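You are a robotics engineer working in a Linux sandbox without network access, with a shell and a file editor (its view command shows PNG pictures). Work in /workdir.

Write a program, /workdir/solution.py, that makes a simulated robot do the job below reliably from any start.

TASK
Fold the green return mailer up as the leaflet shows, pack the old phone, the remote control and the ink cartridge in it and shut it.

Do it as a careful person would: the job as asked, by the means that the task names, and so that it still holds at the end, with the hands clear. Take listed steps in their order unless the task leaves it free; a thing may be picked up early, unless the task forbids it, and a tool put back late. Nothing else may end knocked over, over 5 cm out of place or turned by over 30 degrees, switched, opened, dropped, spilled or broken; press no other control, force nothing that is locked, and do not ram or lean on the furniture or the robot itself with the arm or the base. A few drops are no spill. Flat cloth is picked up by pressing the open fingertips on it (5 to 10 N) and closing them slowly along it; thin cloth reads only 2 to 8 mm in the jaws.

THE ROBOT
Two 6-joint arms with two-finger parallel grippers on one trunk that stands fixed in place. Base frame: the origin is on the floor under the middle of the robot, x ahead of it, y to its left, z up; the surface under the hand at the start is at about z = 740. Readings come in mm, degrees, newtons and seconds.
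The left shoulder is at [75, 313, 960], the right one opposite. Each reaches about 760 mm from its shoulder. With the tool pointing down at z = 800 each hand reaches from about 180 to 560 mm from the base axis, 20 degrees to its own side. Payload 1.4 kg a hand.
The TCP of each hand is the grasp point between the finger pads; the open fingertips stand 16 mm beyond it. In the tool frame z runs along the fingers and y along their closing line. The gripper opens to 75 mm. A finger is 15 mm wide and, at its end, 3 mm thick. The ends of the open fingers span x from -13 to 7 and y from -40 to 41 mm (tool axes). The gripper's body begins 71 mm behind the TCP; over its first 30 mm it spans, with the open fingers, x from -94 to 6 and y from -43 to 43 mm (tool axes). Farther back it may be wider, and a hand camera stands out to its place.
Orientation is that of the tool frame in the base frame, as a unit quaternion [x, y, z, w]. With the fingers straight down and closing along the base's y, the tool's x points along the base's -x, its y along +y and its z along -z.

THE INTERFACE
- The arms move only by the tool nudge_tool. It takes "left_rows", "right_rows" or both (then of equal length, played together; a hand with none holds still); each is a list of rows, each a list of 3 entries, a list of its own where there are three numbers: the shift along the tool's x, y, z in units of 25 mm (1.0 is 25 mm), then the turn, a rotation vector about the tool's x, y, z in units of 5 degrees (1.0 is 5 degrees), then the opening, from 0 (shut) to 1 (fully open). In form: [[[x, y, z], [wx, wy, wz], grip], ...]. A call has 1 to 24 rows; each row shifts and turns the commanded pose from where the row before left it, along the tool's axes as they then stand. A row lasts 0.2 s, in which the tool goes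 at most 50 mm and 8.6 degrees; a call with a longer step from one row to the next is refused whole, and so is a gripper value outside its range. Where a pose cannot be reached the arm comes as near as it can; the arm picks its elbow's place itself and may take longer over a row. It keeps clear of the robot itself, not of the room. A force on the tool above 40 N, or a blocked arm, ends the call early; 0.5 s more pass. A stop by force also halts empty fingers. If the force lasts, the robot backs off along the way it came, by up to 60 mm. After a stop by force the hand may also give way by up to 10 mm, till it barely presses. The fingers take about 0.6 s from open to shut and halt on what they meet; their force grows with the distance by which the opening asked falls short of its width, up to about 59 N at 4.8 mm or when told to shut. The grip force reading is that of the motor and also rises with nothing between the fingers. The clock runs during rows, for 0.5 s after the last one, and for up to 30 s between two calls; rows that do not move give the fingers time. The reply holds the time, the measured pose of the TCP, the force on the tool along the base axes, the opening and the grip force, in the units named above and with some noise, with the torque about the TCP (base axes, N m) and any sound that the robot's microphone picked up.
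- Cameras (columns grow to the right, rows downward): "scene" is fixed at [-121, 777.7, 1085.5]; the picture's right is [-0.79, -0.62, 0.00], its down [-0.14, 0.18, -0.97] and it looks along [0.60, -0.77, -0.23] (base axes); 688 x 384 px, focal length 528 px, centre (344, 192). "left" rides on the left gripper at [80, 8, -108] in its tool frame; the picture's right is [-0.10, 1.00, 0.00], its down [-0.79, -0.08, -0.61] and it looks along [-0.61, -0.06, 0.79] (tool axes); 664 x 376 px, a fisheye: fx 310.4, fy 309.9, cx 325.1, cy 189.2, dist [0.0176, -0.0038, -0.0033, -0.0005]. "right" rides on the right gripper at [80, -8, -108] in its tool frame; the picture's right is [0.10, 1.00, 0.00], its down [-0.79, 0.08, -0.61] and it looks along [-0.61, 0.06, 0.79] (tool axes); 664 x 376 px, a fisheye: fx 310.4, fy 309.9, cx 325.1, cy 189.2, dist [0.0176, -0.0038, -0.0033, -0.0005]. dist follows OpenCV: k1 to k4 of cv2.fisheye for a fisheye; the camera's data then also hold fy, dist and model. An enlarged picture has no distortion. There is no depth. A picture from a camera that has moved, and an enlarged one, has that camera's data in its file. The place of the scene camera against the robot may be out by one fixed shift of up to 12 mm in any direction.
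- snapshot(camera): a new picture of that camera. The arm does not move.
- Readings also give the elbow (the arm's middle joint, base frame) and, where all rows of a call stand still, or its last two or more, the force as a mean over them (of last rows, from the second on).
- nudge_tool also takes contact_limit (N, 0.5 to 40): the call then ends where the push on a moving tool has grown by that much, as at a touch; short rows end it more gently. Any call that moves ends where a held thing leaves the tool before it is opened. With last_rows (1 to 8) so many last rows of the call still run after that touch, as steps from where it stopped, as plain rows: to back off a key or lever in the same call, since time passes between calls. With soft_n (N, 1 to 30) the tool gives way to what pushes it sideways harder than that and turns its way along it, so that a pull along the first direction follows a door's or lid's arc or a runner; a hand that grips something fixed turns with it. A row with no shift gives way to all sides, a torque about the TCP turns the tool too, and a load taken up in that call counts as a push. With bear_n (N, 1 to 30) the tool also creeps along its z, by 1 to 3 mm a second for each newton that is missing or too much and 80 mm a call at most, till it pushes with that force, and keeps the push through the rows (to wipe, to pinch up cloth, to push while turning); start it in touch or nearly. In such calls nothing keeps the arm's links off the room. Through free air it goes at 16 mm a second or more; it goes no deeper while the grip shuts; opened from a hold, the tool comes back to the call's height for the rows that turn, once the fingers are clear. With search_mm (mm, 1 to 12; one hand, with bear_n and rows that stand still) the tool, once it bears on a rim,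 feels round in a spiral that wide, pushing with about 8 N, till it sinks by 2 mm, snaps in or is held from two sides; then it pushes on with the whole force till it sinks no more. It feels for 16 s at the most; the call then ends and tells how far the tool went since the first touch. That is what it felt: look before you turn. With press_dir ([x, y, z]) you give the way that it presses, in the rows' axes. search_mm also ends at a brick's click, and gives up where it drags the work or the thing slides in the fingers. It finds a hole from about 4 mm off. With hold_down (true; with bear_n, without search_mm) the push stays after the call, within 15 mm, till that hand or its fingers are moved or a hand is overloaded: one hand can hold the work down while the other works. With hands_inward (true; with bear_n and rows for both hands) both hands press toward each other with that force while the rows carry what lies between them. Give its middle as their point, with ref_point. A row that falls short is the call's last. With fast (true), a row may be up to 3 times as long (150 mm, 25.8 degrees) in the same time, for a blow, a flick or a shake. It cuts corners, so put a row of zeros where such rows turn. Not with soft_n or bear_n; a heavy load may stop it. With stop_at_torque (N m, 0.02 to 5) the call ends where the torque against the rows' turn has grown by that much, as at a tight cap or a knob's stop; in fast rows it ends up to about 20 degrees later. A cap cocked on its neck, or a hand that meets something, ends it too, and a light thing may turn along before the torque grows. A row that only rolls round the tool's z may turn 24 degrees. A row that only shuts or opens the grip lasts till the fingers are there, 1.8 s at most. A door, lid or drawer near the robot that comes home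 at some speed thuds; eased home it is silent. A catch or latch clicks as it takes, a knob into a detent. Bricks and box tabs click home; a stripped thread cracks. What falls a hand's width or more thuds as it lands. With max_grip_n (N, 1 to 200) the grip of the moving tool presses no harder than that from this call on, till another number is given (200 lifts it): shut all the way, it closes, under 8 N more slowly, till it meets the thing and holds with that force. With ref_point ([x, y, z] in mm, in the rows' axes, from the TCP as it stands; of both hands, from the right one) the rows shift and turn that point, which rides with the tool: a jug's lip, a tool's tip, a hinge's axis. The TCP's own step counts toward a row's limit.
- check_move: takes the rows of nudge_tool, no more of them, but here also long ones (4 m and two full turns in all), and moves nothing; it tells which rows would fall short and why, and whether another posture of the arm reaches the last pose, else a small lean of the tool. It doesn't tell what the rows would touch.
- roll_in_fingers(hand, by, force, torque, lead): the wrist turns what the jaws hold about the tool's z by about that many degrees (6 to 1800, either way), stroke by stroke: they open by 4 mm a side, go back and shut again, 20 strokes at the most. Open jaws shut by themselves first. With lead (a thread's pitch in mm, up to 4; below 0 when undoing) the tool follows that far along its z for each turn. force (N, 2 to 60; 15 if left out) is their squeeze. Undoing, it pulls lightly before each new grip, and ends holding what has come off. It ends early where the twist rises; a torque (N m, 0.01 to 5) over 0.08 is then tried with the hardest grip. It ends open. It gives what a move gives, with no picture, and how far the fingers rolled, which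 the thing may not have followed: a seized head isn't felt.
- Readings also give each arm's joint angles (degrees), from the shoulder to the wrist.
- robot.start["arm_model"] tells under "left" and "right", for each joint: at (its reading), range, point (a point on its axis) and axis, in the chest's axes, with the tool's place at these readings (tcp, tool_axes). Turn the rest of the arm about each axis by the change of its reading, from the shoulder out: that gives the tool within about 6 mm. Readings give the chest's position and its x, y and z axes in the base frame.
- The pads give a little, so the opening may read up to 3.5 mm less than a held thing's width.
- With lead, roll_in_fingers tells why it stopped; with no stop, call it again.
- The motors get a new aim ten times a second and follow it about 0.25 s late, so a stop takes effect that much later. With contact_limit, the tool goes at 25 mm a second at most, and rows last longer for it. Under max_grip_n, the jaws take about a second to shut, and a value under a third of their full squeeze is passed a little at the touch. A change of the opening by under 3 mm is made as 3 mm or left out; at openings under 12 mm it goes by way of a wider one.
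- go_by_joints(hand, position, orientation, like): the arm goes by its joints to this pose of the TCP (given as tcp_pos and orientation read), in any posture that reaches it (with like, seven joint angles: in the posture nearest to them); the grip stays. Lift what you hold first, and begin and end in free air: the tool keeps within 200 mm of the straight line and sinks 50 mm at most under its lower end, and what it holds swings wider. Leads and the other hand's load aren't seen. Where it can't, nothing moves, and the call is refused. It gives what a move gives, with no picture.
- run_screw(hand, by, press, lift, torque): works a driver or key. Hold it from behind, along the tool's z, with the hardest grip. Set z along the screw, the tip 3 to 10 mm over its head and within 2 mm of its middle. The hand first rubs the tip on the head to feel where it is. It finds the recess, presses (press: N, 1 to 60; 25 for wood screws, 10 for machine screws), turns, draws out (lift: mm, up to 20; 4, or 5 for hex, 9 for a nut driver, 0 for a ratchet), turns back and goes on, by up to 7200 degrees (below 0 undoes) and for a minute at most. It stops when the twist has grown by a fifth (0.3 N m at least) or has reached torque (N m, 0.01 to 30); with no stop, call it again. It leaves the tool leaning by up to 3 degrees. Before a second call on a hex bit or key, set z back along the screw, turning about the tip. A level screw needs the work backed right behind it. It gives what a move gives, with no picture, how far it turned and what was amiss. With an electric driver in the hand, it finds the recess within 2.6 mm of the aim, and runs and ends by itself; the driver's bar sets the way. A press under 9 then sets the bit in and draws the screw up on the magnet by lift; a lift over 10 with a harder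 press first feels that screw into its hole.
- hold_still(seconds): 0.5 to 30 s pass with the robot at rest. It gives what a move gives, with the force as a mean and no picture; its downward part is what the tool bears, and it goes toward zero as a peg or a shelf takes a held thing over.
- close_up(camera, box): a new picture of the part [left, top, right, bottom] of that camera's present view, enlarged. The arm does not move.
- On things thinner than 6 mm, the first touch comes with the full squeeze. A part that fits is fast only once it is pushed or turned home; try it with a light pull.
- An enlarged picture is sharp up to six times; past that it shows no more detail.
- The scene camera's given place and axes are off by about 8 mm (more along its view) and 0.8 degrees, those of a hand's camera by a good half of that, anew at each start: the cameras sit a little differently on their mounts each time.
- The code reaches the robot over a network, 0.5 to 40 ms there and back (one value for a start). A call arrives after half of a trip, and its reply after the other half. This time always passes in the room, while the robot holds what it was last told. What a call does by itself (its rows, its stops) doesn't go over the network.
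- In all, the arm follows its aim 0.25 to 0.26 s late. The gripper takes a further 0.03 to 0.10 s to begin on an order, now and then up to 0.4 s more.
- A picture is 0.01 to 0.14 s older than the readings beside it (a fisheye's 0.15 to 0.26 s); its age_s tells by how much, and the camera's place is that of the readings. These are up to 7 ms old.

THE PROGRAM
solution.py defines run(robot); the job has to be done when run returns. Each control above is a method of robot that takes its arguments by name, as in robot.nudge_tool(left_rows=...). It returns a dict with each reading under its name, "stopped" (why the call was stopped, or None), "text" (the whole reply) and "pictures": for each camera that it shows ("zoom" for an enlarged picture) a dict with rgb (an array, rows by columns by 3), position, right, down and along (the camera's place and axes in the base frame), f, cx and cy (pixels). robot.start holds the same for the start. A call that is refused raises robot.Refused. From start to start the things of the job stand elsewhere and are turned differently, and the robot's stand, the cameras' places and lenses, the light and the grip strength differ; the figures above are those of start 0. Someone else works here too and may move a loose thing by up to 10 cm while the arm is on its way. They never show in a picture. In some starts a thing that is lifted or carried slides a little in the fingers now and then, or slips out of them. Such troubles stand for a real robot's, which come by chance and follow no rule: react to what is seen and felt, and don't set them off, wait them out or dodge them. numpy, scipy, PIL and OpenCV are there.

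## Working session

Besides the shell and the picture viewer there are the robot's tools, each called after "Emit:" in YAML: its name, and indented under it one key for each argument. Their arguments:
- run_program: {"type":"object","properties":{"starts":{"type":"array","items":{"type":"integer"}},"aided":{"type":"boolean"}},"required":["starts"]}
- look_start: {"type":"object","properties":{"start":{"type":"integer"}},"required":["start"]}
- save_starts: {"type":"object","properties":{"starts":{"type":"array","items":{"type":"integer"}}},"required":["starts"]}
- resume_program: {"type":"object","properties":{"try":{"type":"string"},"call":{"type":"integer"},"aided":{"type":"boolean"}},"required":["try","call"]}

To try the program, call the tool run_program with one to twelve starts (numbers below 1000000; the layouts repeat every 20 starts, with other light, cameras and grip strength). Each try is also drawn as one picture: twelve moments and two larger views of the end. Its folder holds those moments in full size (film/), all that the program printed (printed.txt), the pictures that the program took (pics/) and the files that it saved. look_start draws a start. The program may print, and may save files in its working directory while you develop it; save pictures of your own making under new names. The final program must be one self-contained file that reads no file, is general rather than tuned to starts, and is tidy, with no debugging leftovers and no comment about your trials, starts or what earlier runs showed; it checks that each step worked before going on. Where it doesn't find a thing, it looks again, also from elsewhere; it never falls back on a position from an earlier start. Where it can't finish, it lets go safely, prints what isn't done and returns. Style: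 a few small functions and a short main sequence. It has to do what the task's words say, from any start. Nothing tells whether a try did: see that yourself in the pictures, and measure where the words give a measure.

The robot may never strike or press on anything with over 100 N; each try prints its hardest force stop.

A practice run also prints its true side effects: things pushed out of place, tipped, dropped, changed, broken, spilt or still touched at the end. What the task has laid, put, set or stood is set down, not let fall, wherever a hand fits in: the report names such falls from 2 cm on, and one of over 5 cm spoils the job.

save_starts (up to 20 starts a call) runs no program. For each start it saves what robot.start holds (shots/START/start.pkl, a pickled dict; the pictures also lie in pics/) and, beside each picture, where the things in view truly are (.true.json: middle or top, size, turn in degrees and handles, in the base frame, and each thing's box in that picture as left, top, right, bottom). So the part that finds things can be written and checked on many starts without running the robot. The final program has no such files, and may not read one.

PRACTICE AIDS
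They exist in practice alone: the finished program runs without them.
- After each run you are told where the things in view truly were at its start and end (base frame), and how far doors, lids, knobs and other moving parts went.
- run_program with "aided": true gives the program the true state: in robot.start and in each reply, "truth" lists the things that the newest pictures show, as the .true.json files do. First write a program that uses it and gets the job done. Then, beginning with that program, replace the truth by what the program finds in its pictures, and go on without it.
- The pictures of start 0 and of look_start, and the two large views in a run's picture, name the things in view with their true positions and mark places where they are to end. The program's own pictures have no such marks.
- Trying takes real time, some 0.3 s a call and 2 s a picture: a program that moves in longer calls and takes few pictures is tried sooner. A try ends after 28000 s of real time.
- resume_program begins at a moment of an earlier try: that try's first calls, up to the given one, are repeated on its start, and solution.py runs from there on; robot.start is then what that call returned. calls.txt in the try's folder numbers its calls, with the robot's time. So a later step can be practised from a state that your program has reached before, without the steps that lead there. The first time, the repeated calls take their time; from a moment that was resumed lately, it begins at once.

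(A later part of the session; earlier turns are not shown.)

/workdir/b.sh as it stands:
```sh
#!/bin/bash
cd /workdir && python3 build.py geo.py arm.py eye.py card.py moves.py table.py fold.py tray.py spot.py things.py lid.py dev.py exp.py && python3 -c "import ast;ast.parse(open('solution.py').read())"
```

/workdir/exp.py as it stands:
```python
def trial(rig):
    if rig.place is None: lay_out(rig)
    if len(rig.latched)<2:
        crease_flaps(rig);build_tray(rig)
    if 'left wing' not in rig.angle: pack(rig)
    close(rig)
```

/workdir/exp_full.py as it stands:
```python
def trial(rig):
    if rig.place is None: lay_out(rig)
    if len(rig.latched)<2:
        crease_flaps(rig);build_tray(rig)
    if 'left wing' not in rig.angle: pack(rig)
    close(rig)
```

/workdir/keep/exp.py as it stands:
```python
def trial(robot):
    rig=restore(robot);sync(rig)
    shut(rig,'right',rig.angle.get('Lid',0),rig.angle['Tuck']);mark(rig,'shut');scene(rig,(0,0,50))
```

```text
truly, parts that move: green return mailer right outer wall turns from 90 (shut) to 0 (open) degrees: -0 at the start, -0.1 to 90.4 on the way, 89.6 at the end; green return mailer left front ear turns from 90 (shut) to 0 (open) degrees: -0 at the start, -5.2 to 150.5 on the way, 89.5 at the end; green return mailer right wall top turns from 90 (shut) to 0 (open) degrees: 0 at the start, -0.6 to 90.8 on the way, 87.7 at the end; green return mailer right back ear turns from 90 (shut) to 0 (open) degrees: 0 at the start, 0 to 152.8 on the way, 89.5 at the end; green return mailer right front ear turns from 90 (shut) to 0 (open) degrees: -0 at the start, -5.2 to 150.5 on the way, 89.5 at the end; green return mailer left outer wall turns from 90 (shut) to 0 (open) degrees: -0 at the start, -0.1 to 90.4 on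 the way, 89.6 at the end; green return mailer right inner wall turns from 90 (shut) to 0 (open) degrees: 0 at the start, -0.1 to 132.2 on the way, 91.8 at the end; green return mailer front wall turns from 90 (shut) to 0 (open) degrees: -0 at the start, -0 to 137.5 on the way, 89.3 at the end
The mailer is folded, packed and shut.

start 183: the program ran to its end; ended at 1518 s after 1547 calls; force stops 0; side effects: none; picture: runs/109_start183/film.png
truly, at the start (base frame, mm): green return mailer middle [330.0, 10.0, 741.0], turned -81.0 degrees; old phone middle [653.0, -357.0, 748.0], turned -98.0 degrees; green return mailer inside top [334.0, 10.0, 743.0], turned -81.0 degrees; remote control middle [652.0, 151.0, 748.0], turned -155.0 degrees; ink cartridge middle [517.0, 244.0, 748.0], turned 69.0 degrees; green return mailer right outer wall middle [351.0, -123.0, 741.0], turned to -0.0 degrees (shut 90.0, open 0.0); green return mailer right front ear middle [259.0, -124.0, 741.0], turned to -0.0 degrees (shut 90.0, open 0.0); green return mailer right wall top middle [358.0, -163.0, 741.0], turned to 0.0 degrees (shut 90.0, open 0.0); green return mailer left wall top middle [301.0, 182.0, 741.0], turned to 0.0 degrees (shut 90.0, open 0.0); green return mailer left outer wall middle [308.0, 143.0, 741.0], turned to -0.0 degrees (shut 90.0, open 0.0); green return mailer right inner wall middle [364.0, -201.0, 741.0], turned to 0.0 degrees (shut 90.0, open 0.0); green return mailer left inner wall middle [295.0, 221.0, 741.0], turned to 0.0 degrees (shut 90.0, open 0.0); green return mailer right back ear middle [439.0, -94.0, 741.0], turned to 0.0 degrees (shut 90.0, open 0.0); green return mailer front wall middle [238.0, -5.0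, 741.0], turned to -0.0 degrees (shut 90.0, open 0.0); green return mailer left front ear middle [220.0, 114.0, 741.0], turned to -0.0 degrees (shut 90.0, open 0.0); green return mailer left back ear middle [401.0, 143.0, 741.0], turned to 0.0 degrees (shut 90.0, open 0.0)
truly, at the end (base frame, mm): green return mailer right wall top middle [375.0, -130.0, 815.0], turned to 89.6 degrees (shut 90.0, open 0.0); green return mailer left wall top middle [364.0, 60.0, 815.0], turned to 87.8 degrees (shut 90.0, open 0.0); green return mailer right outer wall middle [375.0, -133.0, 778.0], turned to 89.6 degrees (shut 90.0, open 0.0); green return mailer right lid wing middle [376.0, -121.0, 785.0], turned to 90.8 degrees (shut 90.0, open 0.0); green return mailer right inner wall middle [375.0, -126.0, 779.0], turned to 89.9 degrees (shut 90.0, open 0.0); green return mailer left outer wall middle [363.0, 63.0, 778.0], turned to 89.6 degrees (shut 90.0, open 0.0); green return mailer left inner wall middle [364.0, 56.0, 779.0], turned to 91.7 degrees (shut 90.0, open 0.0); green return mailer lid middle [370.0, -35.0, 812.0], turned to 91.4 degrees (shut 90.0, open 0.0); green return mailer front wall middle [312.0, -39.0, 778.0], turned to 89.3 degrees (shut 90.0, open 0.0); bottle cap middle [578.0, 472.0, 734.0], turned -94.0 degrees
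truly, parts that move: green return mailer right outer wall turns from 90 (shut) to 0 (open) degrees: -0 at the start, -0.1 to 90.4 on the way, 89.6 at the end; green return mailer right front ear turns from 90 (shut) to 0 (open) degrees: -0 at the start, -8.4 to 149.8 on the way, 89.5 at the end; green return mailer right wall top turns from 90 (shut) to 0 (open) degrees: 0 at the start, -0.5 to 91.3 on the way, 89.6 at the end; green return mailer left wall top turns from 90 (shut) to 0 (open) degrees: 0 at the start, -0.5 to 90.7 on the way, 87.8 at the end; green return mailer left outer wall turns from 90 (shut) to 0 (open) degrees: -0 at the start, -0.1 to 90.4 on the way, 89.6 at the end; green return mailer right inner wall turns from 90 (shut) to 0 (open) degrees: 0 at the start, 0 to 139.4 on the way, 89.9 at the end; green return mailer left inner wall turns from 90 (shut) to 0 (open) degrees: 0 at the start, 0 to 136.3 on the way, 91.7 at the end; green return mailer right back ear turns from 90 (shut) to 0 (open) degrees: 0 at the start, 0 to 154.8 on the way, 89.5 at the end
packing the remote control: the remote control is not where it was seen
The mailer is folded, packed and shut.

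start 184: the program ran to its end; ended at 1364 s after 1424 calls; force stops 0; side effects: none; picture: runs/109_start184/film.png
truly, at the start (base frame, mm): green return mailer middle [380.0, -180.0, 741.0], turned -65.0 degrees; old phone middle [570.0, -357.0, 748.0], turned -164.0 degrees; green return mailer inside top [384.0, -178.0, 743.0], turned -65.0 degrees; remote control middle [659.0, 109.0, 748.0], turned -158.0 degrees; ink cartridge middle [497.0, 125.0, 748.0], turned -62.0 degrees; green return mailer right front ear middle [347.0, -327.0, 741.0], turned to -0.0 degrees (shut 90.0, open 0.0); green return mailer right outer wall middle [437.0, -302.0, 741.0], turned to -0.0 degrees (shut 90.0, open 0.0); green return mailer right wall top middle [454.0, -339.0, 741.0], turned to 0.0 degrees (shut 90.0, open 0.0); green return mailer right inner wall middle [470.0, -374.0, 741.0], turned to 0.0 degrees (shut 90.0, open 0.0); green return mailer front wall middle [296.0, -219.0, 741.0], turned to -0.0 degrees (shut 90.0, open 0.0); green return mailer right back ear middle [514.0, -251.0, 741.0], turned to 0.0 degrees (shut 90.0, open 0.0); green return mailer back wall middle [465.0, -141.0, 741.0], turned to -0.0 degrees (shut 90.0, open 0.0); bottle cap middle [578.0, 422.0, 734.0], turned -94.0 degrees; bottle cap middle [578.0, 547.0, 734.0], turned -4.0 degrees; green return mailer right lid wing middle [595.0, -206.0, 741.0], turned to 0.0 degrees (shut 90.0, open 0.0); green return mailer left front ear middle [247.0, -109.0, 741.0], turned to -0.0 degrees (shut 90.0, open 0.0)
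truly, at the end (base frame, mm): green return mailer left wall top middle [354.0, 35.0, 815.0], turned to 89.0 degrees (shut 90.0, open 0.0); green return mailer right wall top middle [362.0, -155.0, 815.0], turned to 88.3 degrees (shut 90.0, open 0.0); green return mailer left outer wall middle [354.0, 39.0, 778.0], turned to 89.6 degrees (shut 90.0, open 0.0); green return mailer left lid wing middle [357.0, 26.0, 785.0], turned to 93.5 degrees (shut 90.0, open 0.0); green return mailer right outer wall middle [362.0, -158.0, 778.0], turned to 89.6 degrees (shut 90.0, open 0.0); green return mailer left inner wall middle [354.0, 32.0, 779.0], turned to 90.5 degrees (shut 90.0, open 0.0); green return mailer right inner wall middle [362.0, -151.0, 779.0], turned to 91.2 degrees (shut 90.0, open 0.0); green return mailer lid middle [358.0, -60.0, 812.0], turned to 91.4 degrees (shut 90.0, open 0.0); green return mailer front wall middle [301.0, -62.0, 778.0], turned to 89.3 degrees (shut 90.0, open 0.0); bottle cap middle [578.0, 422.0, 734.0], turned -94.0 degrees
truly, parts that move: green return mailer right front ear turns from 90 (shut) to 0 (open) degrees: -0 at the start, -9.2 to 150.5 on the way, 89.5 at the end; green return mailer right outer wall turns from 90 (shut) to 0 (open) degrees: -0 at the start, -0.1 to 90.4 on the way, 89.6 at the end; green return mailer right wall top turns from 90 (shut) to 0 (open) degrees: 0 at the start, -0.6 to 90.6 on the way, 88.3 at the end; green return mailer right inner wall turns from 90 (shut) to 0 (open) degrees: 0 at the start, -0.1 to 130.4 on the way, 91.2 at the end; green return mailer front wall turns from 90 (shut) to 0 (open) degrees: -0 at the start, -0 to 139.6 on the way, 89.3 at the end; green return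 mailer right back ear turns from 90 (shut) to 0 (open) degrees: 0 at the start, 0 to 152.1 on the way, 89.5 at the end; green return mailer back wall turns from 90 (shut) to 0 (open) degrees: -0 at the start, -0.1 to 91.1 on the way, 91 at the end; green return mailer right lid wing turns from 90 (shut) to 0 (open) degrees: 0 at the start, 0 to 153.7 on the way, 91.7 at the end
The mailer is folded, packed and shut.

start 185: the program ran to its end; ended at 1361 s after 1437 calls; force stops 0; side effects: none; picture: runs/109_start185/film.png
truly, at the start (base frame, mm): green return mailer middle [303.0, 58.0, 741.0], turned -92.0 degrees; old phone middle [527.0, -242.0, 748.0], turned -64.0 degrees; green return mailer inside top [307.0, 57.0, 743.0], turned -92.0 degrees; remote control middle [517.0, 308.0, 748.0], turned -3.0 degrees; ink cartridge middle [599.0, 212.0, 748.0], turned -90.0 degrees; green return mailer right wall top middle [297.0, -117.0, 741.0], turned to 0.0 degrees (shut 90.0, open 0.0); green return mailer right outer wall middle [298.0, -77.0, 741.0], turned to -0.0 degrees (shut 90.0, open 0.0); green return mailer right inner wall middle [295.0, -156.0, 741.0], turned to 0.0 degrees (shut 90.0, open 0.0); green return mailer right back ear middle [390.0, -66.0, 741.0], turned to 0.0 degrees (shut 90.0, open 0.0); green return mailer right front ear middle [207.0, -59.0, 741.0], turned to -0.0 degrees (shut 90.0, open 0.0); green return mailer left wall top middle [310.0, 232.0, 741.0], turned to 0.0 degrees (shut 90.0, open 0.0); green return mailer left inner wall middle [311.0, 271.0, 741.0], turned to 0.0 degrees (shut 90.0, open 0.0); green return mailer left outer wall middle [308.0, 192.0, 741.0], turned to -0.0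 degrees (shut 90.0, open 0.0); green return mailer left back ear middle [399.0, 174.0, 741.0], turned to 0.0 degrees (shut 90.0, open 0.0); green return mailer right lid wing middle [483.0, -63.0, 741.0], turned to 0.0 degrees (shut 90.0, open 0.0); green return mailer left front ear middle [216.0, 181.0, 741.0], turned to -0.0 degrees (shut 90.0, open 0.0)
truly, at the end (base frame, mm): green return mailer left wall top middle [359.0, 67.0, 815.0], turned to 88.0 degrees (shut 90.0, open 0.0); green return mailer right wall top middle [373.0, -123.0, 815.0], turned to 89.7 degrees (shut 90.0, open 0.0); green return mailer left outer wall middle [359.0, 70.0, 778.0], turned to 89.6 degrees (shut 90.0, open 0.0); green return mailer left inner wall middle [360.0, 63.0, 779.0], turned to 91.5 degrees (shut 90.0, open 0.0); green return mailer right outer wall middle [373.0, -126.0, 778.0], turned to 89.6 degrees (shut 90.0, open 0.0); green return mailer right lid wing middle [374.0, -114.0, 785.0], turned to 91.2 degrees (shut 90.0, open 0.0); green return mailer right inner wall middle [373.0, -119.0, 779.0], turned to 89.8 degrees (shut 90.0, open 0.0); green return mailer lid middle [366.0, -28.0, 812.0], turned to 91.4 degrees (shut 90.0, open 0.0); green return mailer front wall middle [309.0, -32.0, 778.0], turned to 89.3 degrees (shut 90.0, open 0.0)
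truly, parts that move: green return mailer right wall top turns from 90 (shut) to 0 (open) degrees: 0 at the start, -0.6 to 91.2 on the way, 89.7 at the end; green return mailer right outer wall turns from 90 (shut) to 0 (open) degrees: -0 at the start, -0.1 to 90.4 on the way, 89.6 at the end; green return mailer right inner wall turns from 90 (shut) to 0 (open) degrees: 0 at the start, -0.1 to 139.6 on the way, 89.8 at the end; green return mailer right back ear turns from 90 (shut) to 0 (open) degrees: 0 at the start, 0 to 154.4 on the way, 89.5 at the end; green return mailer right front ear turns from 90 (shut) to 0 (open) degrees: -0 at the start, -5.5 to 150.4 on the way, 89.5 at the end; green return mailer left wall top turns from 90 (shut) to 0 (open) degrees: 0 at the start, -0.5 to 90.7 on the way, 88 at the end; green return mailer left inner wall turns from 90 (shut) to 0 (open) degrees: 0 at the start, 0 to 135 on the way, 91.5 at the end; green return mailer left outer wall turns from 90 (shut) to 0 (open) degrees: -0 at the start, -0.1 to 90.4 on the way, 89.6 at the end
The mailer is folded, packed and shut.

start 186: the program ran to its end; ended at 1537 s after 1604 calls; force stops 1, the hardest at 40 N; side effects: none; picture: runs/109_start186/film.png
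truly, at the start (base frame, mm): green return mailer middle [313.0, 6.0, 741.0], turned -61.0 degrees; old phone middle [629.0, -238.0, 748.0], turned 159.0 degrees; green return mailer inside top [317.0, 8.0, 743.0], turned -61.0 degrees; remote control middle [650.0, 249.0, 748.0], turned -158.0 degrees; ink cartridge middle [526.0, 288.0, 748.0], turned -43.0 degrees; green return mailer right outer wall middle [378.0, -113.0, 741.0], turned to -0.0 degrees (shut 90.0, open 0.0); green return mailer right front ear middle [291.0, -144.0, 741.0], turned to -0.0 degrees (shut 90.0, open 0.0); green return mailer right wall top middle [397.0, -148.0, 741.0], turned to 0.0 degrees (shut 90.0, open 0.0); green return mailer front wall middle [232.0, -39.0, 741.0], turned to -0.0 degrees (shut 90.0, open 0.0); green return mailer right back ear middle [451.0, -56.0, 741.0], turned to 0.0 degrees (shut 90.0, open 0.0); green return mailer right inner wall middle [416.0, -182.0, 741.0], turned to 0.0 degrees (shut 90.0, open 0.0); green return mailer left back ear middle [336.0, 155.0, 741.0], turned to 0.0 degrees (shut 90.0, open 0.0); green return mailer left outer wall middle [248.0, 124.0, 741.0], turned to -0.0 degrees (shut 90.0, open 0.0); green return mailer left wall top middle [229.0, 159.0, 741.0], turned to 0.0 degrees (shut 90.0, open 0.0); green return mailer back wall middle [395.0, 50.0, 741.0], turned to -0.0 degrees (shut 90.0, open 0.0); green return mailer left inner wall middle [210.0, 193.0, 741.0], turned to 0.0 degrees (shut 90.0, open 0.0)
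truly, at the end (base frame, mm): green return mailer left wall top middle [356.0, 71.0, 815.0], turned to 87.7 degrees (shut 90.0, open 0.0); green return mailer right wall top middle [376.0, -119.0, 815.0], turned to 88.6 degrees (shut 90.0, open 0.0); green return mailer left outer wall middle [356.0, 74.0, 778.0], turned to 89.6 degrees (shut 90.0, open 0.0); green return mailer right outer wall middle [377.0, -122.0, 778.0], turned to 89.6 degrees (shut 90.0, open 0.0); green return mailer right lid wing middle [377.0, -110.0, 785.0], turned to 90.9 degrees (shut 90.0, open 0.0); green return mailer left inner wall middle [357.0, 67.0, 779.0], turned to 91.8 degrees (shut 90.0, open 0.0); green return mailer right inner wall middle [376.0, -115.0, 779.0], turned to 90.8 degrees (shut 90.0, open 0.0); green return mailer lid middle [366.0, -24.0, 812.0], turned to 91.4 degrees (shut 90.0, open 0.0); green return mailer front wall middle [310.0, -30.0, 778.0], turned to 89.3 degrees (shut 90.0, open 0.0); green return mailer back wall middle [422.0, -18.0, 778.0], turned to 91.0 degrees (shut 90.0, open 0.0)
truly, parts that move: green return mailer right outer wall turns from 90 (shut) to 0 (open) degrees: -0 at the start, -0.1 to 90.3 on the way, 89.6 at the end; green return mailer right front ear turns from 90 (shut) to 0 (open) degrees: -0 at the start, -8.5 to 151.2 on the way, 89.5 at the end; green return mailer right wall top turns from 90 (shut) to 0 (open) degrees: 0 at the start, -0.4 to 91.4 on the way, 88.6 at the end; green return mailer front wall turns from 90 (shut) to 0 (open) degrees: -0 at the start, -0 to 139.2 on the way, 89.3 at the end; green return mailer right back ear turns from 90 (shut) to 0 (open) degrees: 0 at the start, -0.1 to 153.3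 on the way, 89.5 at the end; green return mailer right inner wall turns from 90 (shut) to 0 (open) degrees: 0 at the start, -0.1 to 136.4 on the way, 90.8 at the end; green return mailer left back ear turns from 90 (shut) to 0 (open) degrees: 0 at the start, 0 to 154.1 on the way, 89.5 at the end; green return mailer left outer wall turns from 90 (shut) to 0 (open) degrees: -0 at the start, -0.2 to 90.4 on the way, 89.6 at the end
folding the left back ear: the flap did not come up
folding the left back ear: a move was cut short: stopped in row 3 (left hand): the force on the tool passed its limit at 40 N (the readings are from after the stop); the commanded pose is now the measured one
packing the old phone: the old phone is not where it was seen
The mailer is folded, packed and shut.

start 187: the program ran to its end; ended at 1456 s after 1627 calls; force stops 0; side effects: none; picture: runs/109_start187/film.png
truly, at the start (base frame, mm): green return mailer middle [264.0, 58.0, 741.0], turned -95.0 degrees; old phone middle [537.0, -281.0, 748.0], turned 79.0 degrees; green return mailer inside top [268.0, 57.0, 743.0], turned -95.0 degrees; remote control middle [474.0, 246.0, 748.0], turned -80.0 degrees; ink cartridge middle [591.0, 260.0, 748.0], turned -15.0 degrees; green return mailer right outer wall middle [252.0, -77.0, 741.0], turned to -0.0 degrees (shut 90.0, open 0.0); green return mailer right wall top middle [248.0, -116.0, 741.0], turned to 0.0 degrees (shut 90.0, open 0.0); green return mailer right inner wall middle [245.0, -155.0, 741.0], turned to 0.0 degrees (shut 90.0, open 0.0); green return mailer right back ear middle [345.0, -70.0, 741.0], turned to 0.0 degrees (shut 90.0, open 0.0); green return mailer right front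 ear middle [162.0, -54.0, 741.0], turned to -0.0 degrees (shut 90.0, open 0.0); green return mailer back wall middle [357.0, 49.0, 741.0], turned to -0.0 degrees (shut 90.0, open 0.0); green return mailer front wall middle [172.0, 66.0, 741.0], turned to -0.0 degrees (shut 90.0, open 0.0); green return mailer right lid wing middle [437.0, -73.0, 741.0], turned to 0.0 degrees (shut 90.0, open 0.0); green return mailer lid middle [448.0, 41.0, 741.0], turned to -0.0 degrees (shut 90.0, open 0.0); green return mailer left inner wall middle [284.0, 271.0, 741.0], turned to 0.0 degrees (shut 90.0, open 0.0); green return mailer left outer wall middle [277.0, 192.0, 741.0], turned to -0.0 degrees (shut 90.0, open 0.0)
truly, at the end (base frame, mm): green return mailer middle [319.0, 63.0, 779.0], turned -110.0 degrees; old phone middle [537.0, -281.0, 748.0], turned 79.0 degrees; green return mailer inside top [323.0, 61.0, 777.0], turned -110.0 degrees; remote control middle [475.0, 251.0, 748.0], turned -84.0 degrees; ink cartridge middle [591.0, 260.0, 748.0], turned -15.0 degrees; green return mailer right inner wall middle [285.0, -134.0, 821.0], turned to 28.2 degrees (shut 90.0, open 0.0); green return mailer left front ear middle [348.0, 154.0, 837.0], turned to 87.2 degrees (shut 90.0, open 0.0); green return mailer left inner wall middle [403.0, 195.0, 817.0], turned to 52.9 degrees (shut 90.0, open 0.0); green return mailer left wall top middle [389.0, 219.0, 791.0], turned to 58.1 degrees (shut 90.0, open 0.0); green return mailer right wall top middle [277.0, -103.0, 799.0], turned to 0.4 degrees (shut 90.0, open 0.0); green return mailer left outer wall middle [370.0, 187.0, 784.0], turned to 10.6 degrees (shut 90.0, open 0.0); green return mailer right front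 ear middle [280.0, -29.0, 837.0], turned to 80.5 degrees (shut 90.0, open 0.0); green return mailer right outer wall middle [281.0, -65.0, 789.0], turned to 20.8 degrees (shut 90.0, open 0.0); green return mailer front wall middle [294.0, 72.0, 849.0], turned to 75.0 degrees (shut 90.0, open 0.0); green return mailer right back ear middle [358.0, -55.0, 767.0], turned to 85.3 degrees (shut 90.0, open 0.0); green return mailer left back ear middle [425.0, 125.0, 767.0], turned to 88.8 degrees (shut 90.0, open 0.0)
truly, parts that move: green return mailer right outer wall turns from 90 (shut) to 0 (open) degrees: -0 at the start, -0.1 to 63.2 on the way, 20.8 at the end; green return mailer right wall top turns from 90 (shut) to 0 (open) degrees: 0 at the start, -0.5 to 13.6 on the way, 0.4 at the end; green return mailer right inner wall turns from 90 (shut) to 0 (open) degrees: 0 at the start, -0.1 to 62.5 on the way, 28.2 at the end; green return mailer right back ear turns from 90 (shut) to 0 (open) degrees: 0 at the start, -0.1 to 152.2 on the way, 85.3 at the end; green return mailer right front ear turns from 90 (shut) to 0 (open) degrees: -0 at the start, -8.5 to 149.9 on the way, 80.5 at the end; green return mailer back wall turns from 90 (shut) to 0 (open) degrees: -0 at the start, -0.1 to 92.5 on the way, 41.5 at the end; green return mailer front wall turns from 90 (shut) to 0 (open) degrees: -0 at the start, -0 to 139.3 on the way, 75 at the end; green return mailer right lid wing turns from 90 (shut) to 0 (open) degrees: 0 at the start, -3.1 to 0.5 on the way, 0.1 at the end
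ut short: stopped in row 11 (left hand): the arm was blocked; the commanded pose is now the measured one
building the left side: a move was cut short: [('left', '1', 'row 1: joint 4 at its end (1 is at the shoulder); short by 4.0 mm and 0.0 degrees; no clear posture reaches the last pose from here; it does with the tool turned by [15.0, 1.0, -3.0] degrees about the base axes)')]
rolling the left side: the fingers do not hold the side's two walls
rolling the left side: a move was cut short: stopped in row 9 (left hand): the arm was blocked; the commanded pose is now the measured one
rolling the left side: a move was cut short: stopped in row 10 (left hand): the arm was blocked; the commanded pose is now the measured one
rolling the left side: a move was cut short: stopped in row 11 (left hand): the arm was blocked; the commanded pose is now the measured one
rolling the left side: a move was cut short: stopped in row 10 (left hand): the arm was blocked; the commanded pose is now the measured one
building the left side: rolling the left side
rolling the left side: the fingers do not hold the side's two walls
rolling the left side: the fingers do not hold the side's two walls
rolling the left side: a move was cut short: stopped in row 8 (left hand): the arm was blocked; the commanded pose is now the measured one
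rolling the left side: a move was cut short: stopped in row 10 (left hand): the arm was blocked; the commanded pose is now the measured one
rolling the left side: a move was cut short: stopped in row 10 (left hand): the arm was blocked (forearm on something outside); the commanded pose is now the measured one
building the left side: rolling the left side
rolling the left side: the fingers do not hold the side's two walls
rolling the left side: a move was cut short: stopped in row 9 (left hand): the arm was blocked (forearm on something outside); the commanded pose is now the measured one
rolling the left side: a move was cut short: stopped in row 8 (left hand): the arm was blocked; the commanded pose is now the measured one
rolling the left side: a move was cut short: stopped in row 9 (left hand): the arm was blocked; the commanded pose is now the measured one
rolling the left side: a move was cut short: stopped in row 9 (left hand): the arm was blocked; the commanded pose is now the measured one
building the left side: rolling the left side
Stopped at: building the left side. Not done: building the tray, packing the three things, shutting the mailer.

start 188: the program ran to its end; ended at 1416 s after 1442 calls; force stops 0; side effects: none; picture: runs/109_start188/film.png
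truly, at the start (base frame, mm): green return mailer middle [300.0, -52.0, 741.0], turned -96.0 degrees; old phone middle [430.0, -414.0, 748.0], turned -105.0 degrees; green return mailer inside top [304.0, -53.0, 743.0], turned -96.0 degrees; remote control middle [564.0, 163.0, 748.0], turned -142.0 degrees; ink cartridge middle [450.0, 211.0, 748.0], turned -149.0 degrees; green return mailer left outer wall middle [314.0, 82.0, 741.0], turned to -0.0 degrees (shut 90.0, open 0.0); green return mailer right back ear middle [378.0, -182.0, 741.0], turned to 0.0 degrees (shut 90.0, open 0.0); green return mailer left wall top middle [319.0, 122.0, 741.0], turned to 0.0 degrees (shut 90.0, open 0.0); green return mailer right outer wall middle [286.0, -187.0, 741.0], turned to -0.0 degrees (shut 90.0, open 0.0); green return mailer left back ear middle [404.0, 57.0, 741.0], turned to 0.0 degrees (shut 90.0, open 0.0); green return mailer left inner wall middle [323.0, 160.0, 741.0], turned to 0.0 degrees (shut 90.0, open 0.0); green return mailer right wall top middle [281.0, -226.0, 741.0], turned to 0.0 degrees (shut 90.0, open 0.0); green return mailer left front ear middle [222.0, 77.0, 741.0], turned to -0.0 degrees (shut 90.0, open 0.0); green return mailer back wall middle [393.0, -62.0, 741.0], turned to -0.0 degrees (shut 90.0, open 0.0); green return mailer right lid wing middle [471.0, -185.0, 741.0], turned to 0.0 degrees (shut 90.0, open 0.0); green return mailer right inner wall middle [277.0, -265.0, 741.0], turned to 0.0 degrees (shut 90.0, open 0.0)
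truly, at the end (base frame, mm): green return mailer left wall top middle [356.0, 33.0, 815.0], turned to 89.0 degrees (shut 90.0, open 0.0); green return mailer right wall top middle [377.0, -156.0, 815.0], turned to 88.1 degrees (shut 90.0, open 0.0); green return mailer left outer wall middle [356.0, 36.0, 778.0], turned to 89.6 degrees (shut 90.0, open 0.0); green return mailer left lid wing middle [359.0, 23.0, 785.0], turned to 94.4 degrees (shut 90.0, open 0.0); green return mailer left inner wall middle [356.0, 29.0, 779.0], turned to 90.5 degrees (shut 90.0, open 0.0); green return mailer right outer wall middle [378.0, -159.0, 778.0], turned to 89.6 degrees (shut 90.0, open 0.0); green return mailer right inner wall middle [377.0, -152.0, 779.0], turned to 91.4 degrees (shut 90.0, open 0.0); green return mailer lid middle [367.0, -61.0, 812.0], turned to 91.4 degrees (shut 90.0, open 0.0); green return mailer front wall middle [310.0, -68.0, 778.0], turned to 89.3 degrees (shut 90.0, open 0.0); bottle cap middle [528.0, 422.0, 734.0], turned -94.0 degrees
truly, parts that move: green return mailer left outer wall turns from 90 (shut) to 0 (open) degrees: -0 at the start, -0.2 to 90.4 on the way, 89.6 at the end; green return mailer right back ear turns from 90 (shut) to 0 (open) degrees: 0 at the start, 0 to 154.2 on the way, 89.5 at the end; green return mailer left wall top turns from 90 (shut) to 0 (open) degrees: 0 at the start, -0.5 to 90.8 on the way, 89 at the end; green return mailer right outer wall turns from 90 (shut) to 0 (open) degrees: -0 at the start, -0.2 to 90.4 on the way, 89.6 at the end; green return mailer left back ear turns from 90 (shut) to 0 (open) degrees: 0 at the start, 0 to 153.8 on the way, 89.5 at the end; green return mailer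 left inner wall turns from 90 (shut) to 0 (open) degrees: 0 at the start, -0.1 to 141.2 on the way, 90.5 at the end; green return mailer right wall top turns from 90 (shut) to 0 (open) degrees: 0 at the start, -0.4 to 91 on the way, 88.1 at the end; green return mailer left front ear turns from 90 (shut) to 0 (open) degrees: -0 at the start, -6.9 to 150.4 on the way, 89.5 at the end
The mailer is folded, packed and shut.

start 189: the program ran to its end; ended at 1348 s after 1385 calls; force stops 0; side effects: none; picture: runs/109_start189/film.png
truly, at the start (base frame, mm): green return mailer middle [310.0, 79.0, 741.0], turned -105.0 degrees; old phone middle [497.0, -174.0, 748.0], turned 57.0 degrees; green return mailer inside top [314.0, 78.0, 743.0], turned -105.0 degrees; remote control middle [530.0, 267.0, 748.0], turned -145.0 degrees; ink cartridge middle [656.0, 276.0, 748.0], turned -36.0 degrees; green return mailer right outer wall middle [274.0, -52.0, 741.0], turned to -0.0 degrees (shut 90.0, open 0.0); green return mailer right wall top middle [264.0, -90.0, 741.0], turned to 0.0 degrees (shut 90.0, open 0.0); green return mailer right inner wall middle [253.0, -128.0, 741.0], turned to 0.0 degrees (shut 90.0, open 0.0); green return mailer right front ear middle [190.0, -13.0, 741.0], turned to -0.0 degrees (shut 90.0, open 0.0); green return mailer right back ear middle [367.0, -62.0, 741.0], turned to 0.0 degrees (shut 90.0, open 0.0); green return mailer left front ear middle [254.0, 219.0, 741.0], turned to -0.0 degrees (shut 90.0, open 0.0); green return mailer left outer wall middle [346.0, 209.0, 741.0], turned to -0.0 degrees (shut 90.0, open 0.0); green return mailer front wall middle [221.0, 103.0, 741.0], turned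 to -0.0 degrees (shut 90.0, open 0.0); green return mailer back wall middle [400.0, 54.0, 741.0], turned to -0.0 degrees (shut 90.0, open 0.0); green return mailer left wall top middle [357.0, 247.0, 741.0], turned to 0.0 degrees (shut 90.0, open 0.0); green return mailer right lid wing middle [457.0, -81.0, 741.0], turned to 0.0 degrees (shut 90.0, open 0.0)
truly, at the end (base frame, mm): green return mailer left wall top middle [362.0, 59.0, 815.0], turned to 88.4 degrees (shut 90.0, open 0.0); green return mailer right wall top middle [372.0, -131.0, 815.0], turned to 89.7 degrees (shut 90.0, open 0.0); green return mailer left outer wall middle [362.0, 63.0, 778.0], turned to 89.6 degrees (shut 90.0, open 0.0); green return mailer left inner wall middle [362.0, 56.0, 779.0], turned to 91.0 degrees (shut 90.0, open 0.0); green return mailer right outer wall middle [372.0, -134.0, 778.0], turned to 89.6 degrees (shut 90.0, open 0.0); green return mailer right inner wall middle [371.0, -127.0, 779.0], turned to 89.8 degrees (shut 90.0, open 0.0); green return mailer lid middle [367.0, -36.0, 812.0], turned to 91.4 degrees (shut 90.0, open 0.0); green return mailer front wall middle [310.0, -38.0, 778.0], turned to 89.3 degrees (shut 90.0, open 0.0)
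truly, parts that move: green return mailer right outer wall turns from 90 (shut) to 0 (open) degrees: -0 at the start, -0.1 to 90.4 on the way, 89.6 at the end; green return mailer right wall top turns from 90 (shut) to 0 (open) degrees: 0 at the start, -0.6 to 91.3 on the way, 89.7 at the end; green return mailer right inner wall turns from 90 (shut) to 0 (open) degrees: 0 at the start, -0.1 to 138.7 on the way, 89.8 at the end; green return mailer right front ear turns from 90 (shut) to 0 (open) degrees: -0 at the start, -6.4 to 150.2 on the way, 89.5 at the end; green return mailer right back ear turns from 90 (shut) to 0 (open) degrees: 0 at the start, -0.1 to 155.2 on the way, 89.5 at the end; green return mailer left front ear turns from 90 (shut) to 0 (open) degrees: -0 at the start, -6.4 to 150.4 on the way, 89.5 at the end; green return mailer left outer wall turns from 90 (shut) to 0 (open) degrees: -0 at the start, -0.1 to 90.4 on the way, 89.6 at the end; green return mailer front wall turns from 90 (shut) to 0 (open) degrees: -0 at the start, -0 to 138.2 on the way, 89.3 at the end
The mailer is folded, packed and shut.
```

```bash
cd /workdir && head -8 runs/109_start187/printed.txt | cut -c1-260; ls runs/109_start187; sed -n 1,3p runs/109_start187/calls.txt | cut -c1-200; cat L.sh last.sh
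```

```text
rolling the left side: the fingers do not hold the side's two walls
rolling the left side: a move was cut short: stopped in row 16 (left hand): the arm was blocked; the commanded pose is now the measured one
rolling the left side: a move was cut short: stopped in row 16 (left hand): the arm was blocked (forearm on something outside); the commanded pose is now the measured one
rolling the left side: a move was cut short: stopped in row 16 (left hand): the arm was blocked (forearm on something outside); the commanded pose is now the measured one
rolling the left side: a move was cut short: stopped in row 11 (left hand): the arm was blocked; the commanded pose is now the measured one
building the left side: rolling the left side
rolling the left side: the fingers do not hold the side's two walls
rolling the left side: a move was cut short: stopped in row 11 (left hand): the arm was blocked; the commanded pose is now the measured one
calls.txt
film
film.png
pics
printed.txt
solution.py
1 0.8 s nudge_tool
2 1.5 s nudge_tool
3 1.6 s check_move
#!/bin/bash
awk -v a=$2 -v b=$3 '$1+0>=a && $1+0<=b && $1!="##"' /workdir/runs/$1*/log.txt | grep -v '^[0-9]* hold<\(settle\|mark\|tour\)' | grep "${5:-.}" | cut -c1-${4:-130}
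#!/bin/bash
# brief logs of the newest N tries
for d in $(ls -d /workdir/runs/* | tail -${1:-1}); do echo "== $(basename $d)"; grep '^##' $d/log.txt | cut -c4-${2:-170}; done
```

View /workdir/runs/109_start187/film.png

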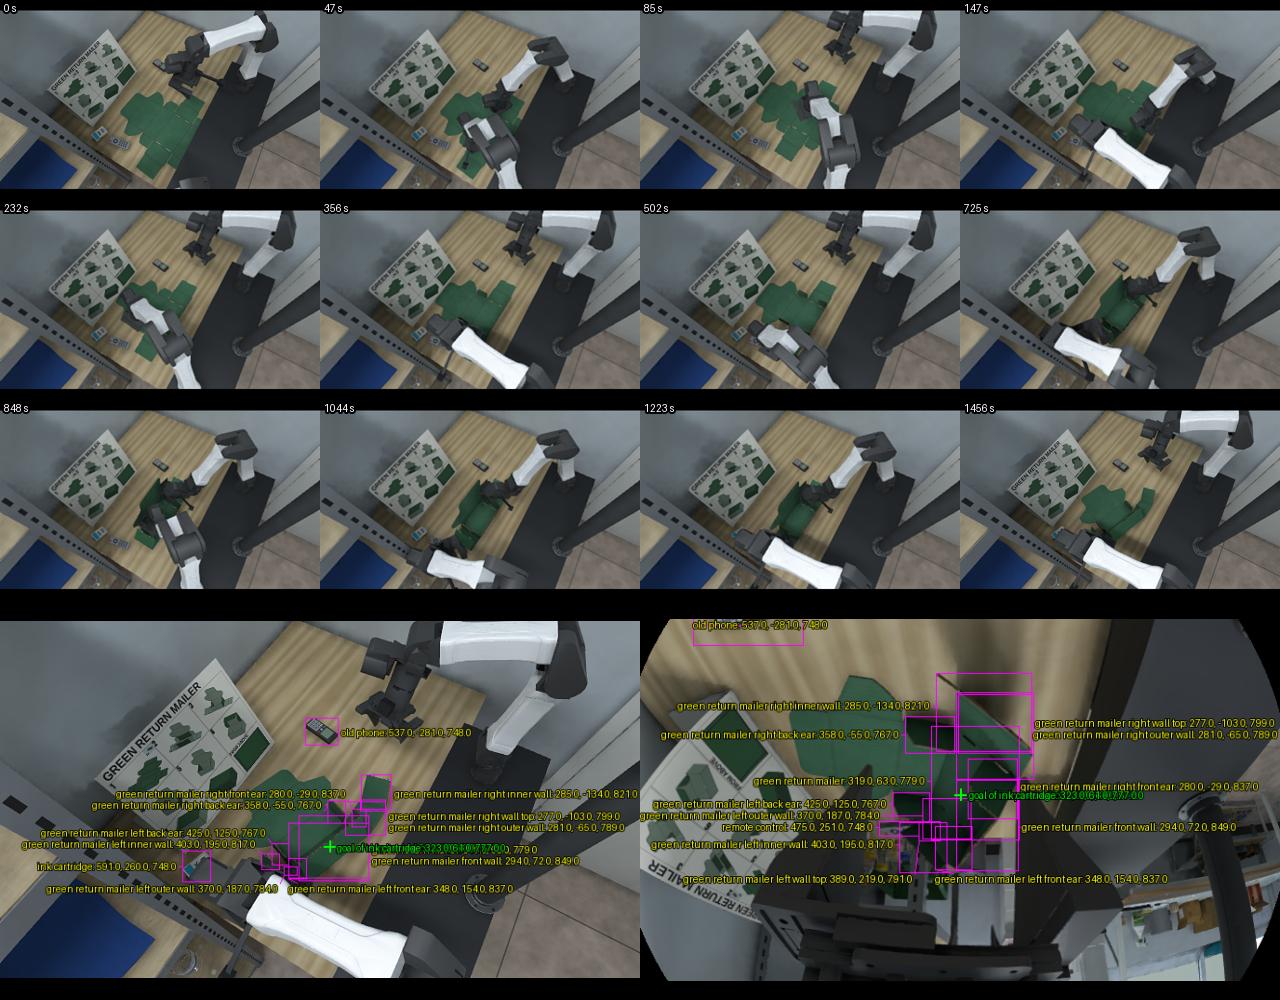

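```bash
cd /workdir && cp solution.py final_v1.py && cp exp_full.py exp.py && ./b.sh
```

```text
(no output)
```

Emit:
run_program:
  starts: [187,181,186]
  aided: true

```text
start 187: the program ran to its end; ended at 1476 s after 1538 calls; force stops 1, the hardest at 40 N; side effects: none; picture: runs/110_start187/film.png
truly, at the start (base frame, mm): green return mailer middle [264.0, 58.0, 741.0], turned -95.0 degrees; old phone middle [537.0, -281.0, 748.0], turned 79.0 degrees; green return mailer inside top [268.0, 57.0, 743.0], turned -95.0 degrees; remote control middle [474.0, 246.0, 748.0], turned -80.0 degrees; ink cartridge middle [591.0, 260.0, 748.0], turned -15.0 degrees; green return mailer right outer wall middle [252.0, -77.0, 741.0], turned to -0.0 degrees (shut 90.0, open 0.0); green return mailer right wall top middle [248.0, -116.0, 741.0], turned to 0.0 degrees (shut 90.0, open 0.0); green return mailer right inner wall middle [245.0, -155.0, 741.0], turned to 0.0 degrees (shut 90.0, open 0.0); green return mailer right back ear middle [345.0, -70.0, 741.0], turned to 0.0 degrees (shut 90.0, open 0.0); green return mailer right front ear middle [162.0, -54.0, 741.0], turned to -0.0 degrees (shut 90.0, open 0.0); green return mailer back wall middle [357.0, 49.0, 741.0], turned to -0.0 degrees (shut 90.0, open 0.0); green return mailer front wall middle [172.0, 66.0, 741.0], turned to -0.0 degrees (shut 90.0, open 0.0); green return mailer right lid wing middle [437.0, -73.0, 741.0], turned to 0.0 degrees (shut 90.0, open 0.0); green return mailer lid middle [448.0, 41.0, 741.0], turned to -0.0 degrees (shut 90.0, open 0.0); green return mailer left inner wall middle [284.0, 271.0, 741.0], turned to 0.0 degrees (shut 90.0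, open 0.0); green return mailer left outer wall middle [277.0, 192.0, 741.0], turned to -0.0 degrees (shut 90.0, open 0.0)
truly, at the end (base frame, mm): green return mailer left wall top middle [350.0, 61.0, 815.0], turned to 87.8 degrees (shut 90.0, open 0.0); green return mailer right wall top middle [358.0, -130.0, 815.0], turned to 87.8 degrees (shut 90.0, open 0.0); green return mailer left outer wall middle [350.0, 64.0, 778.0], turned to 89.6 degrees (shut 90.0, open 0.0); green return mailer left lid wing middle [352.0, 51.0, 785.0], turned to 92.8 degrees (shut 90.0, open 0.0); green return mailer left inner wall middle [350.0, 57.0, 779.0], turned to 91.6 degrees (shut 90.0, open 0.0); green return mailer right outer wall middle [358.0, -133.0, 778.0], turned to 89.6 degrees (shut 90.0, open 0.0); green return mailer right inner wall middle [358.0, -126.0, 779.0], turned to 91.6 degrees (shut 90.0, open 0.0); green return mailer lid middle [354.0, -35.0, 812.0], turned to 91.4 degrees (shut 90.0, open 0.0); green return mailer front wall middle [297.0, -37.0, 778.0], turned to 89.4 degrees (shut 90.0, open 0.0); bottle cap middle [528.0, 472.0, 734.0], turned -94.0 degrees
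truly, parts that move: green return mailer right outer wall turns from 90 (shut) to 0 (open) degrees: -0 at the start, -0.1 to 90.4 on the way, 89.6 at the end; green return mailer right wall top turns from 90 (shut) to 0 (open) degrees: 0 at the start, -0.5 to 90.4 on the way, 87.8 at the end; green return mailer right inner wall turns from 90 (shut) to 0 (open) degrees: 0 at the start, -0.1 to 135.5 on the way, 91.6 at the end; green return mailer right back ear turns from 90 (shut) to 0 (open) degrees: 0 at the start, -0.1 to 153.9 on the way, 89.5 at the end; green return mailer right front ear turns from 90 (shut) to 0 (open) degrees: -0 at the start, -6.7 to 150 on the way, 89.5 at the end; green return mailer back wall turns from 90 (shut) to 0 (open) degrees: -0 at the start, -0.1 to 91.1 on the way, 91 at the end; green return mailer front wall turns from 90 (shut) to 0 (open) degrees: -0 at the start, -0 to 138.4 on the way, 89.4 at the end; green return mailer right lid wing turns from 90 (shut) to 0 (open) degrees: 0 at the start, 0 to 156.8 on the way, 93.6 at the end

start 181: the program ran to its end; ended at 1430 s after 1519 calls; force stops 0; side effects: none; picture: runs/110_start181/film.png
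truly, at the start (base frame, mm): green return mailer middle [392.0, 81.0, 741.0], turned -103.0 degrees; old phone middle [602.0, -239.0, 748.0], turned -180.0 degrees; green return mailer inside top [396.0, 80.0, 743.0], turned -103.0 degrees; remote control middle [671.0, 296.0, 748.0], turned -8.0 degrees; ink cartridge middle [573.0, 279.0, 748.0], turned -143.0 degrees; green return mailer left front ear middle [329.0, 218.0, 741.0], turned to -0.0 degrees (shut 90.0, open 0.0); green return mailer right wall top middle [353.0, -90.0, 741.0], turned to 0.0 degrees (shut 90.0, open 0.0); green return mailer right inner wall middle [345.0, -128.0, 741.0], turned to 0.0 degrees (shut 90.0, open 0.0); green return mailer right outer wall middle [362.0, -51.0, 741.0], turned to -0.0 degrees (shut 90.0, open 0.0); green return mailer right front ear middle [276.0, -16.0, 741.0], turned to -0.0 degrees (shut 90.0, open 0.0); green return mailer left outer wall middle [422.0, 212.0, 741.0], turned to -0.0 degrees (shut 90.0, open 0.0); green return mailer left wall top middle [430.0, 251.0, 741.0], turned to 0.0 degrees (shut 90.0, open 0.0); green return mailer front wall middle [301.0, 101.0, 741.0], turned to -0.0 degrees (shut 90.0, open 0.0); green return mailer left inner wall middle [439.0, 289.0, 741.0], turned to 0.0 degrees (shut 90.0, open 0.0); green return mailer right back ear middle [455.0, -57.0, 741.0], turned to 0.0 degrees (shut 90.0, open 0.0); green return mailer left back ear middle [508.0, 178.0, 741.0], turned to 0.0 degrees (shut 90.0, open 0.0)
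truly, at the end (base frame, mm): green return mailer left wall top middle [356.0, 59.0, 815.0], turned to 88.6 degrees (shut 90.0, open 0.0); green return mailer right wall top middle [366.0, -131.0, 815.0], turned to 88.9 degrees (shut 90.0, open 0.0); green return mailer left outer wall middle [355.0, 63.0, 778.0], turned to 89.6 degrees (shut 90.0, open 0.0); green return mailer left lid wing middle [358.0, 50.0, 785.0], turned to 92.4 degrees (shut 90.0, open 0.0); green return mailer left inner wall middle [356.0, 55.0, 779.0], turned to 90.8 degrees (shut 90.0, open 0.0); green return mailer right outer wall middle [366.0, -134.0, 778.0], turned to 89.6 degrees (shut 90.0, open 0.0); green return mailer right inner wall middle [365.0, -127.0, 779.0], turned to 90.6 degrees (shut 90.0, open 0.0); green return mailer lid middle [361.0, -36.0, 812.0], turned to 91.4 degrees (shut 90.0, open 0.0); green return mailer front wall middle [304.0, -39.0, 778.0], turned to 89.3 degrees (shut 90.0, open 0.0)
truly, parts that move: green return mailer left front ear turns from 90 (shut) to 0 (open) degrees: -0 at the start, -3.1 to 150.4 on the way, 89.5 at the end; green return mailer right wall top turns from 90 (shut) to 0 (open) degrees: 0 at the start, -0.5 to 90.1 on the way, 88.9 at the end; green return mailer right inner wall turns from 90 (shut) to 0 (open) degrees: 0 at the start, -0.1 to 139 on the way, 90.6 at the end; green return mailer right outer wall turns from 90 (shut) to 0 (open) degrees: -0 at the start, -0.3 to 90.4 on the way, 89.6 at the end; green return mailer right front ear turns from 90 (shut) to 0 (open) degrees: -0 at the start, -3.1 to 150.4 on the way, 89.5 at the end; green return mailer left outer wall turns from 90 (shut) to 0 (open) degrees: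 -0 at the start, -0.2 to 90.4 on the way, 89.6 at the end; green return mailer left wall top turns from 90 (shut) to 0 (open) degrees: 0 at the start, -0.4 to 91.6 on the way, 88.6 at the end; green return mailer front wall turns from 90 (shut) to 0 (open) degrees: -0 at the start, -0 to 136.2 on the way, 89.3 at the end

start 186: the program ran to its end; ended at 1447 s after 1521 calls; force stops 0; side effects: none; picture: runs/110_start186/film.png
truly, at the start (base frame, mm): green return mailer middle [313.0, 6.0, 741.0], turned -61.0 degrees; old phone middle [629.0, -238.0, 748.0], turned 159.0 degrees; green return mailer inside top [317.0, 8.0, 743.0], turned -61.0 degrees; remote control middle [650.0, 249.0, 748.0], turned -158.0 degrees; ink cartridge middle [526.0, 288.0, 748.0], turned -43.0 degrees; green return mailer right outer wall middle [378.0, -113.0, 741.0], turned to -0.0 degrees (shut 90.0, open 0.0); green return mailer right front ear middle [291.0, -144.0, 741.0], turned to -0.0 degrees (shut 90.0, open 0.0); green return mailer right wall top middle [397.0, -148.0, 741.0], turned to 0.0 degrees (shut 90.0, open 0.0); green return mailer front wall middle [232.0, -39.0, 741.0], turned to -0.0 degrees (shut 90.0, open 0.0); green return mailer right back ear middle [451.0, -56.0, 741.0], turned to 0.0 degrees (shut 90.0, open 0.0); green return mailer right inner wall middle [416.0, -182.0, 741.0], turned to 0.0 degrees (shut 90.0, open 0.0); green return mailer left back ear middle [336.0, 155.0, 741.0], turned to 0.0 degrees (shut 90.0, open 0.0); green return mailer left outer wall middle [248.0, 124.0, 741.0], turned to -0.0 degrees (shut 90.0, open 0.0); green return mailer left wall top middle [229.0, 159.0, 741.0],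 turned to 0.0 degrees (shut 90.0, open 0.0); green return mailer back wall middle [395.0, 50.0, 741.0], turned to -0.0 degrees (shut 90.0, open 0.0); green return mailer left inner wall middle [210.0, 193.0, 741.0], turned to 0.0 degrees (shut 90.0, open 0.0)
truly, at the end (base frame, mm): green return mailer right wall top middle [368.0, -122.0, 815.0], turned to 88.6 degrees (shut 90.0, open 0.0); green return mailer left wall top middle [349.0, 68.0, 815.0], turned to 88.2 degrees (shut 90.0, open 0.0); green return mailer right outer wall middle [368.0, -125.0, 778.0], turned to 89.6 degrees (shut 90.0, open 0.0); green return mailer left outer wall middle [348.0, 71.0, 778.0], turned to 89.6 degrees (shut 90.0, open 0.0); green return mailer right lid wing middle [369.0, -112.0, 785.0], turned to 92.2 degrees (shut 90.0, open 0.0); green return mailer right inner wall middle [367.0, -118.0, 779.0], turned to 90.9 degrees (shut 90.0, open 0.0); green return mailer left lid wing middle [352.0, 58.0, 785.0], turned to 92.6 degrees (shut 90.0, open 0.0); green return mailer left inner wall middle [349.0, 64.0, 779.0], turned to 91.2 degrees (shut 90.0, open 0.0); green return mailer lid middle [358.0, -27.0, 812.0], turned to 91.4 degrees (shut 90.0, open 0.0); green return mailer front wall middle [301.0, -33.0, 778.0], turned to 89.3 degrees (shut 90.0, open 0.0); green return mailer tuck flap middle [304.0, -32.0, 777.0], turned to 88.3 degrees (shut 90.0, open 0.0); green return mailer back wall middle [414.0, -22.0, 778.0], turned to 91.0 degrees (shut 90.0, open 0.0)
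truly, parts that move: green return mailer right outer wall turns from 90 (shut) to 0 (open) degrees: -0 at the start, -0.1 to 90.4 on the way, 89.6 at the end; green return mailer right front ear turns from 90 (shut) to 0 (open) degrees: -0 at the start, -7 to 150.2 on the way, 89.5 at the end; green return mailer right wall top turns from 90 (shut) to 0 (open) degrees: 0 at the start, -0.6 to 91.3 on the way, 88.6 at the end; green return mailer front wall turns from 90 (shut) to 0 (open) degrees: -0 at the start, -0 to 138.5 on the way, 89.3 at the end; green return mailer right back ear turns from 90 (shut) to 0 (open) degrees: 0 at the start, 0 to 150.3 on the way, 89.5 at the end; green return mailer right inner wall turns from 90 (shut) to 0 (open) degrees: 0 at the start, -0.1 to 128.8 on the way, 90.9 at the end; green return mailer left back ear turns from 90 (shut) to 0 (open) degrees: 0 at the start, 0 to 153.5 on the way, 89.5 at the end; green return mailer left outer wall turns from 90 (shut) to 0 (open) degrees: -0 at the start, -0.1 to 90.4 on the way, 89.6 at the end
```

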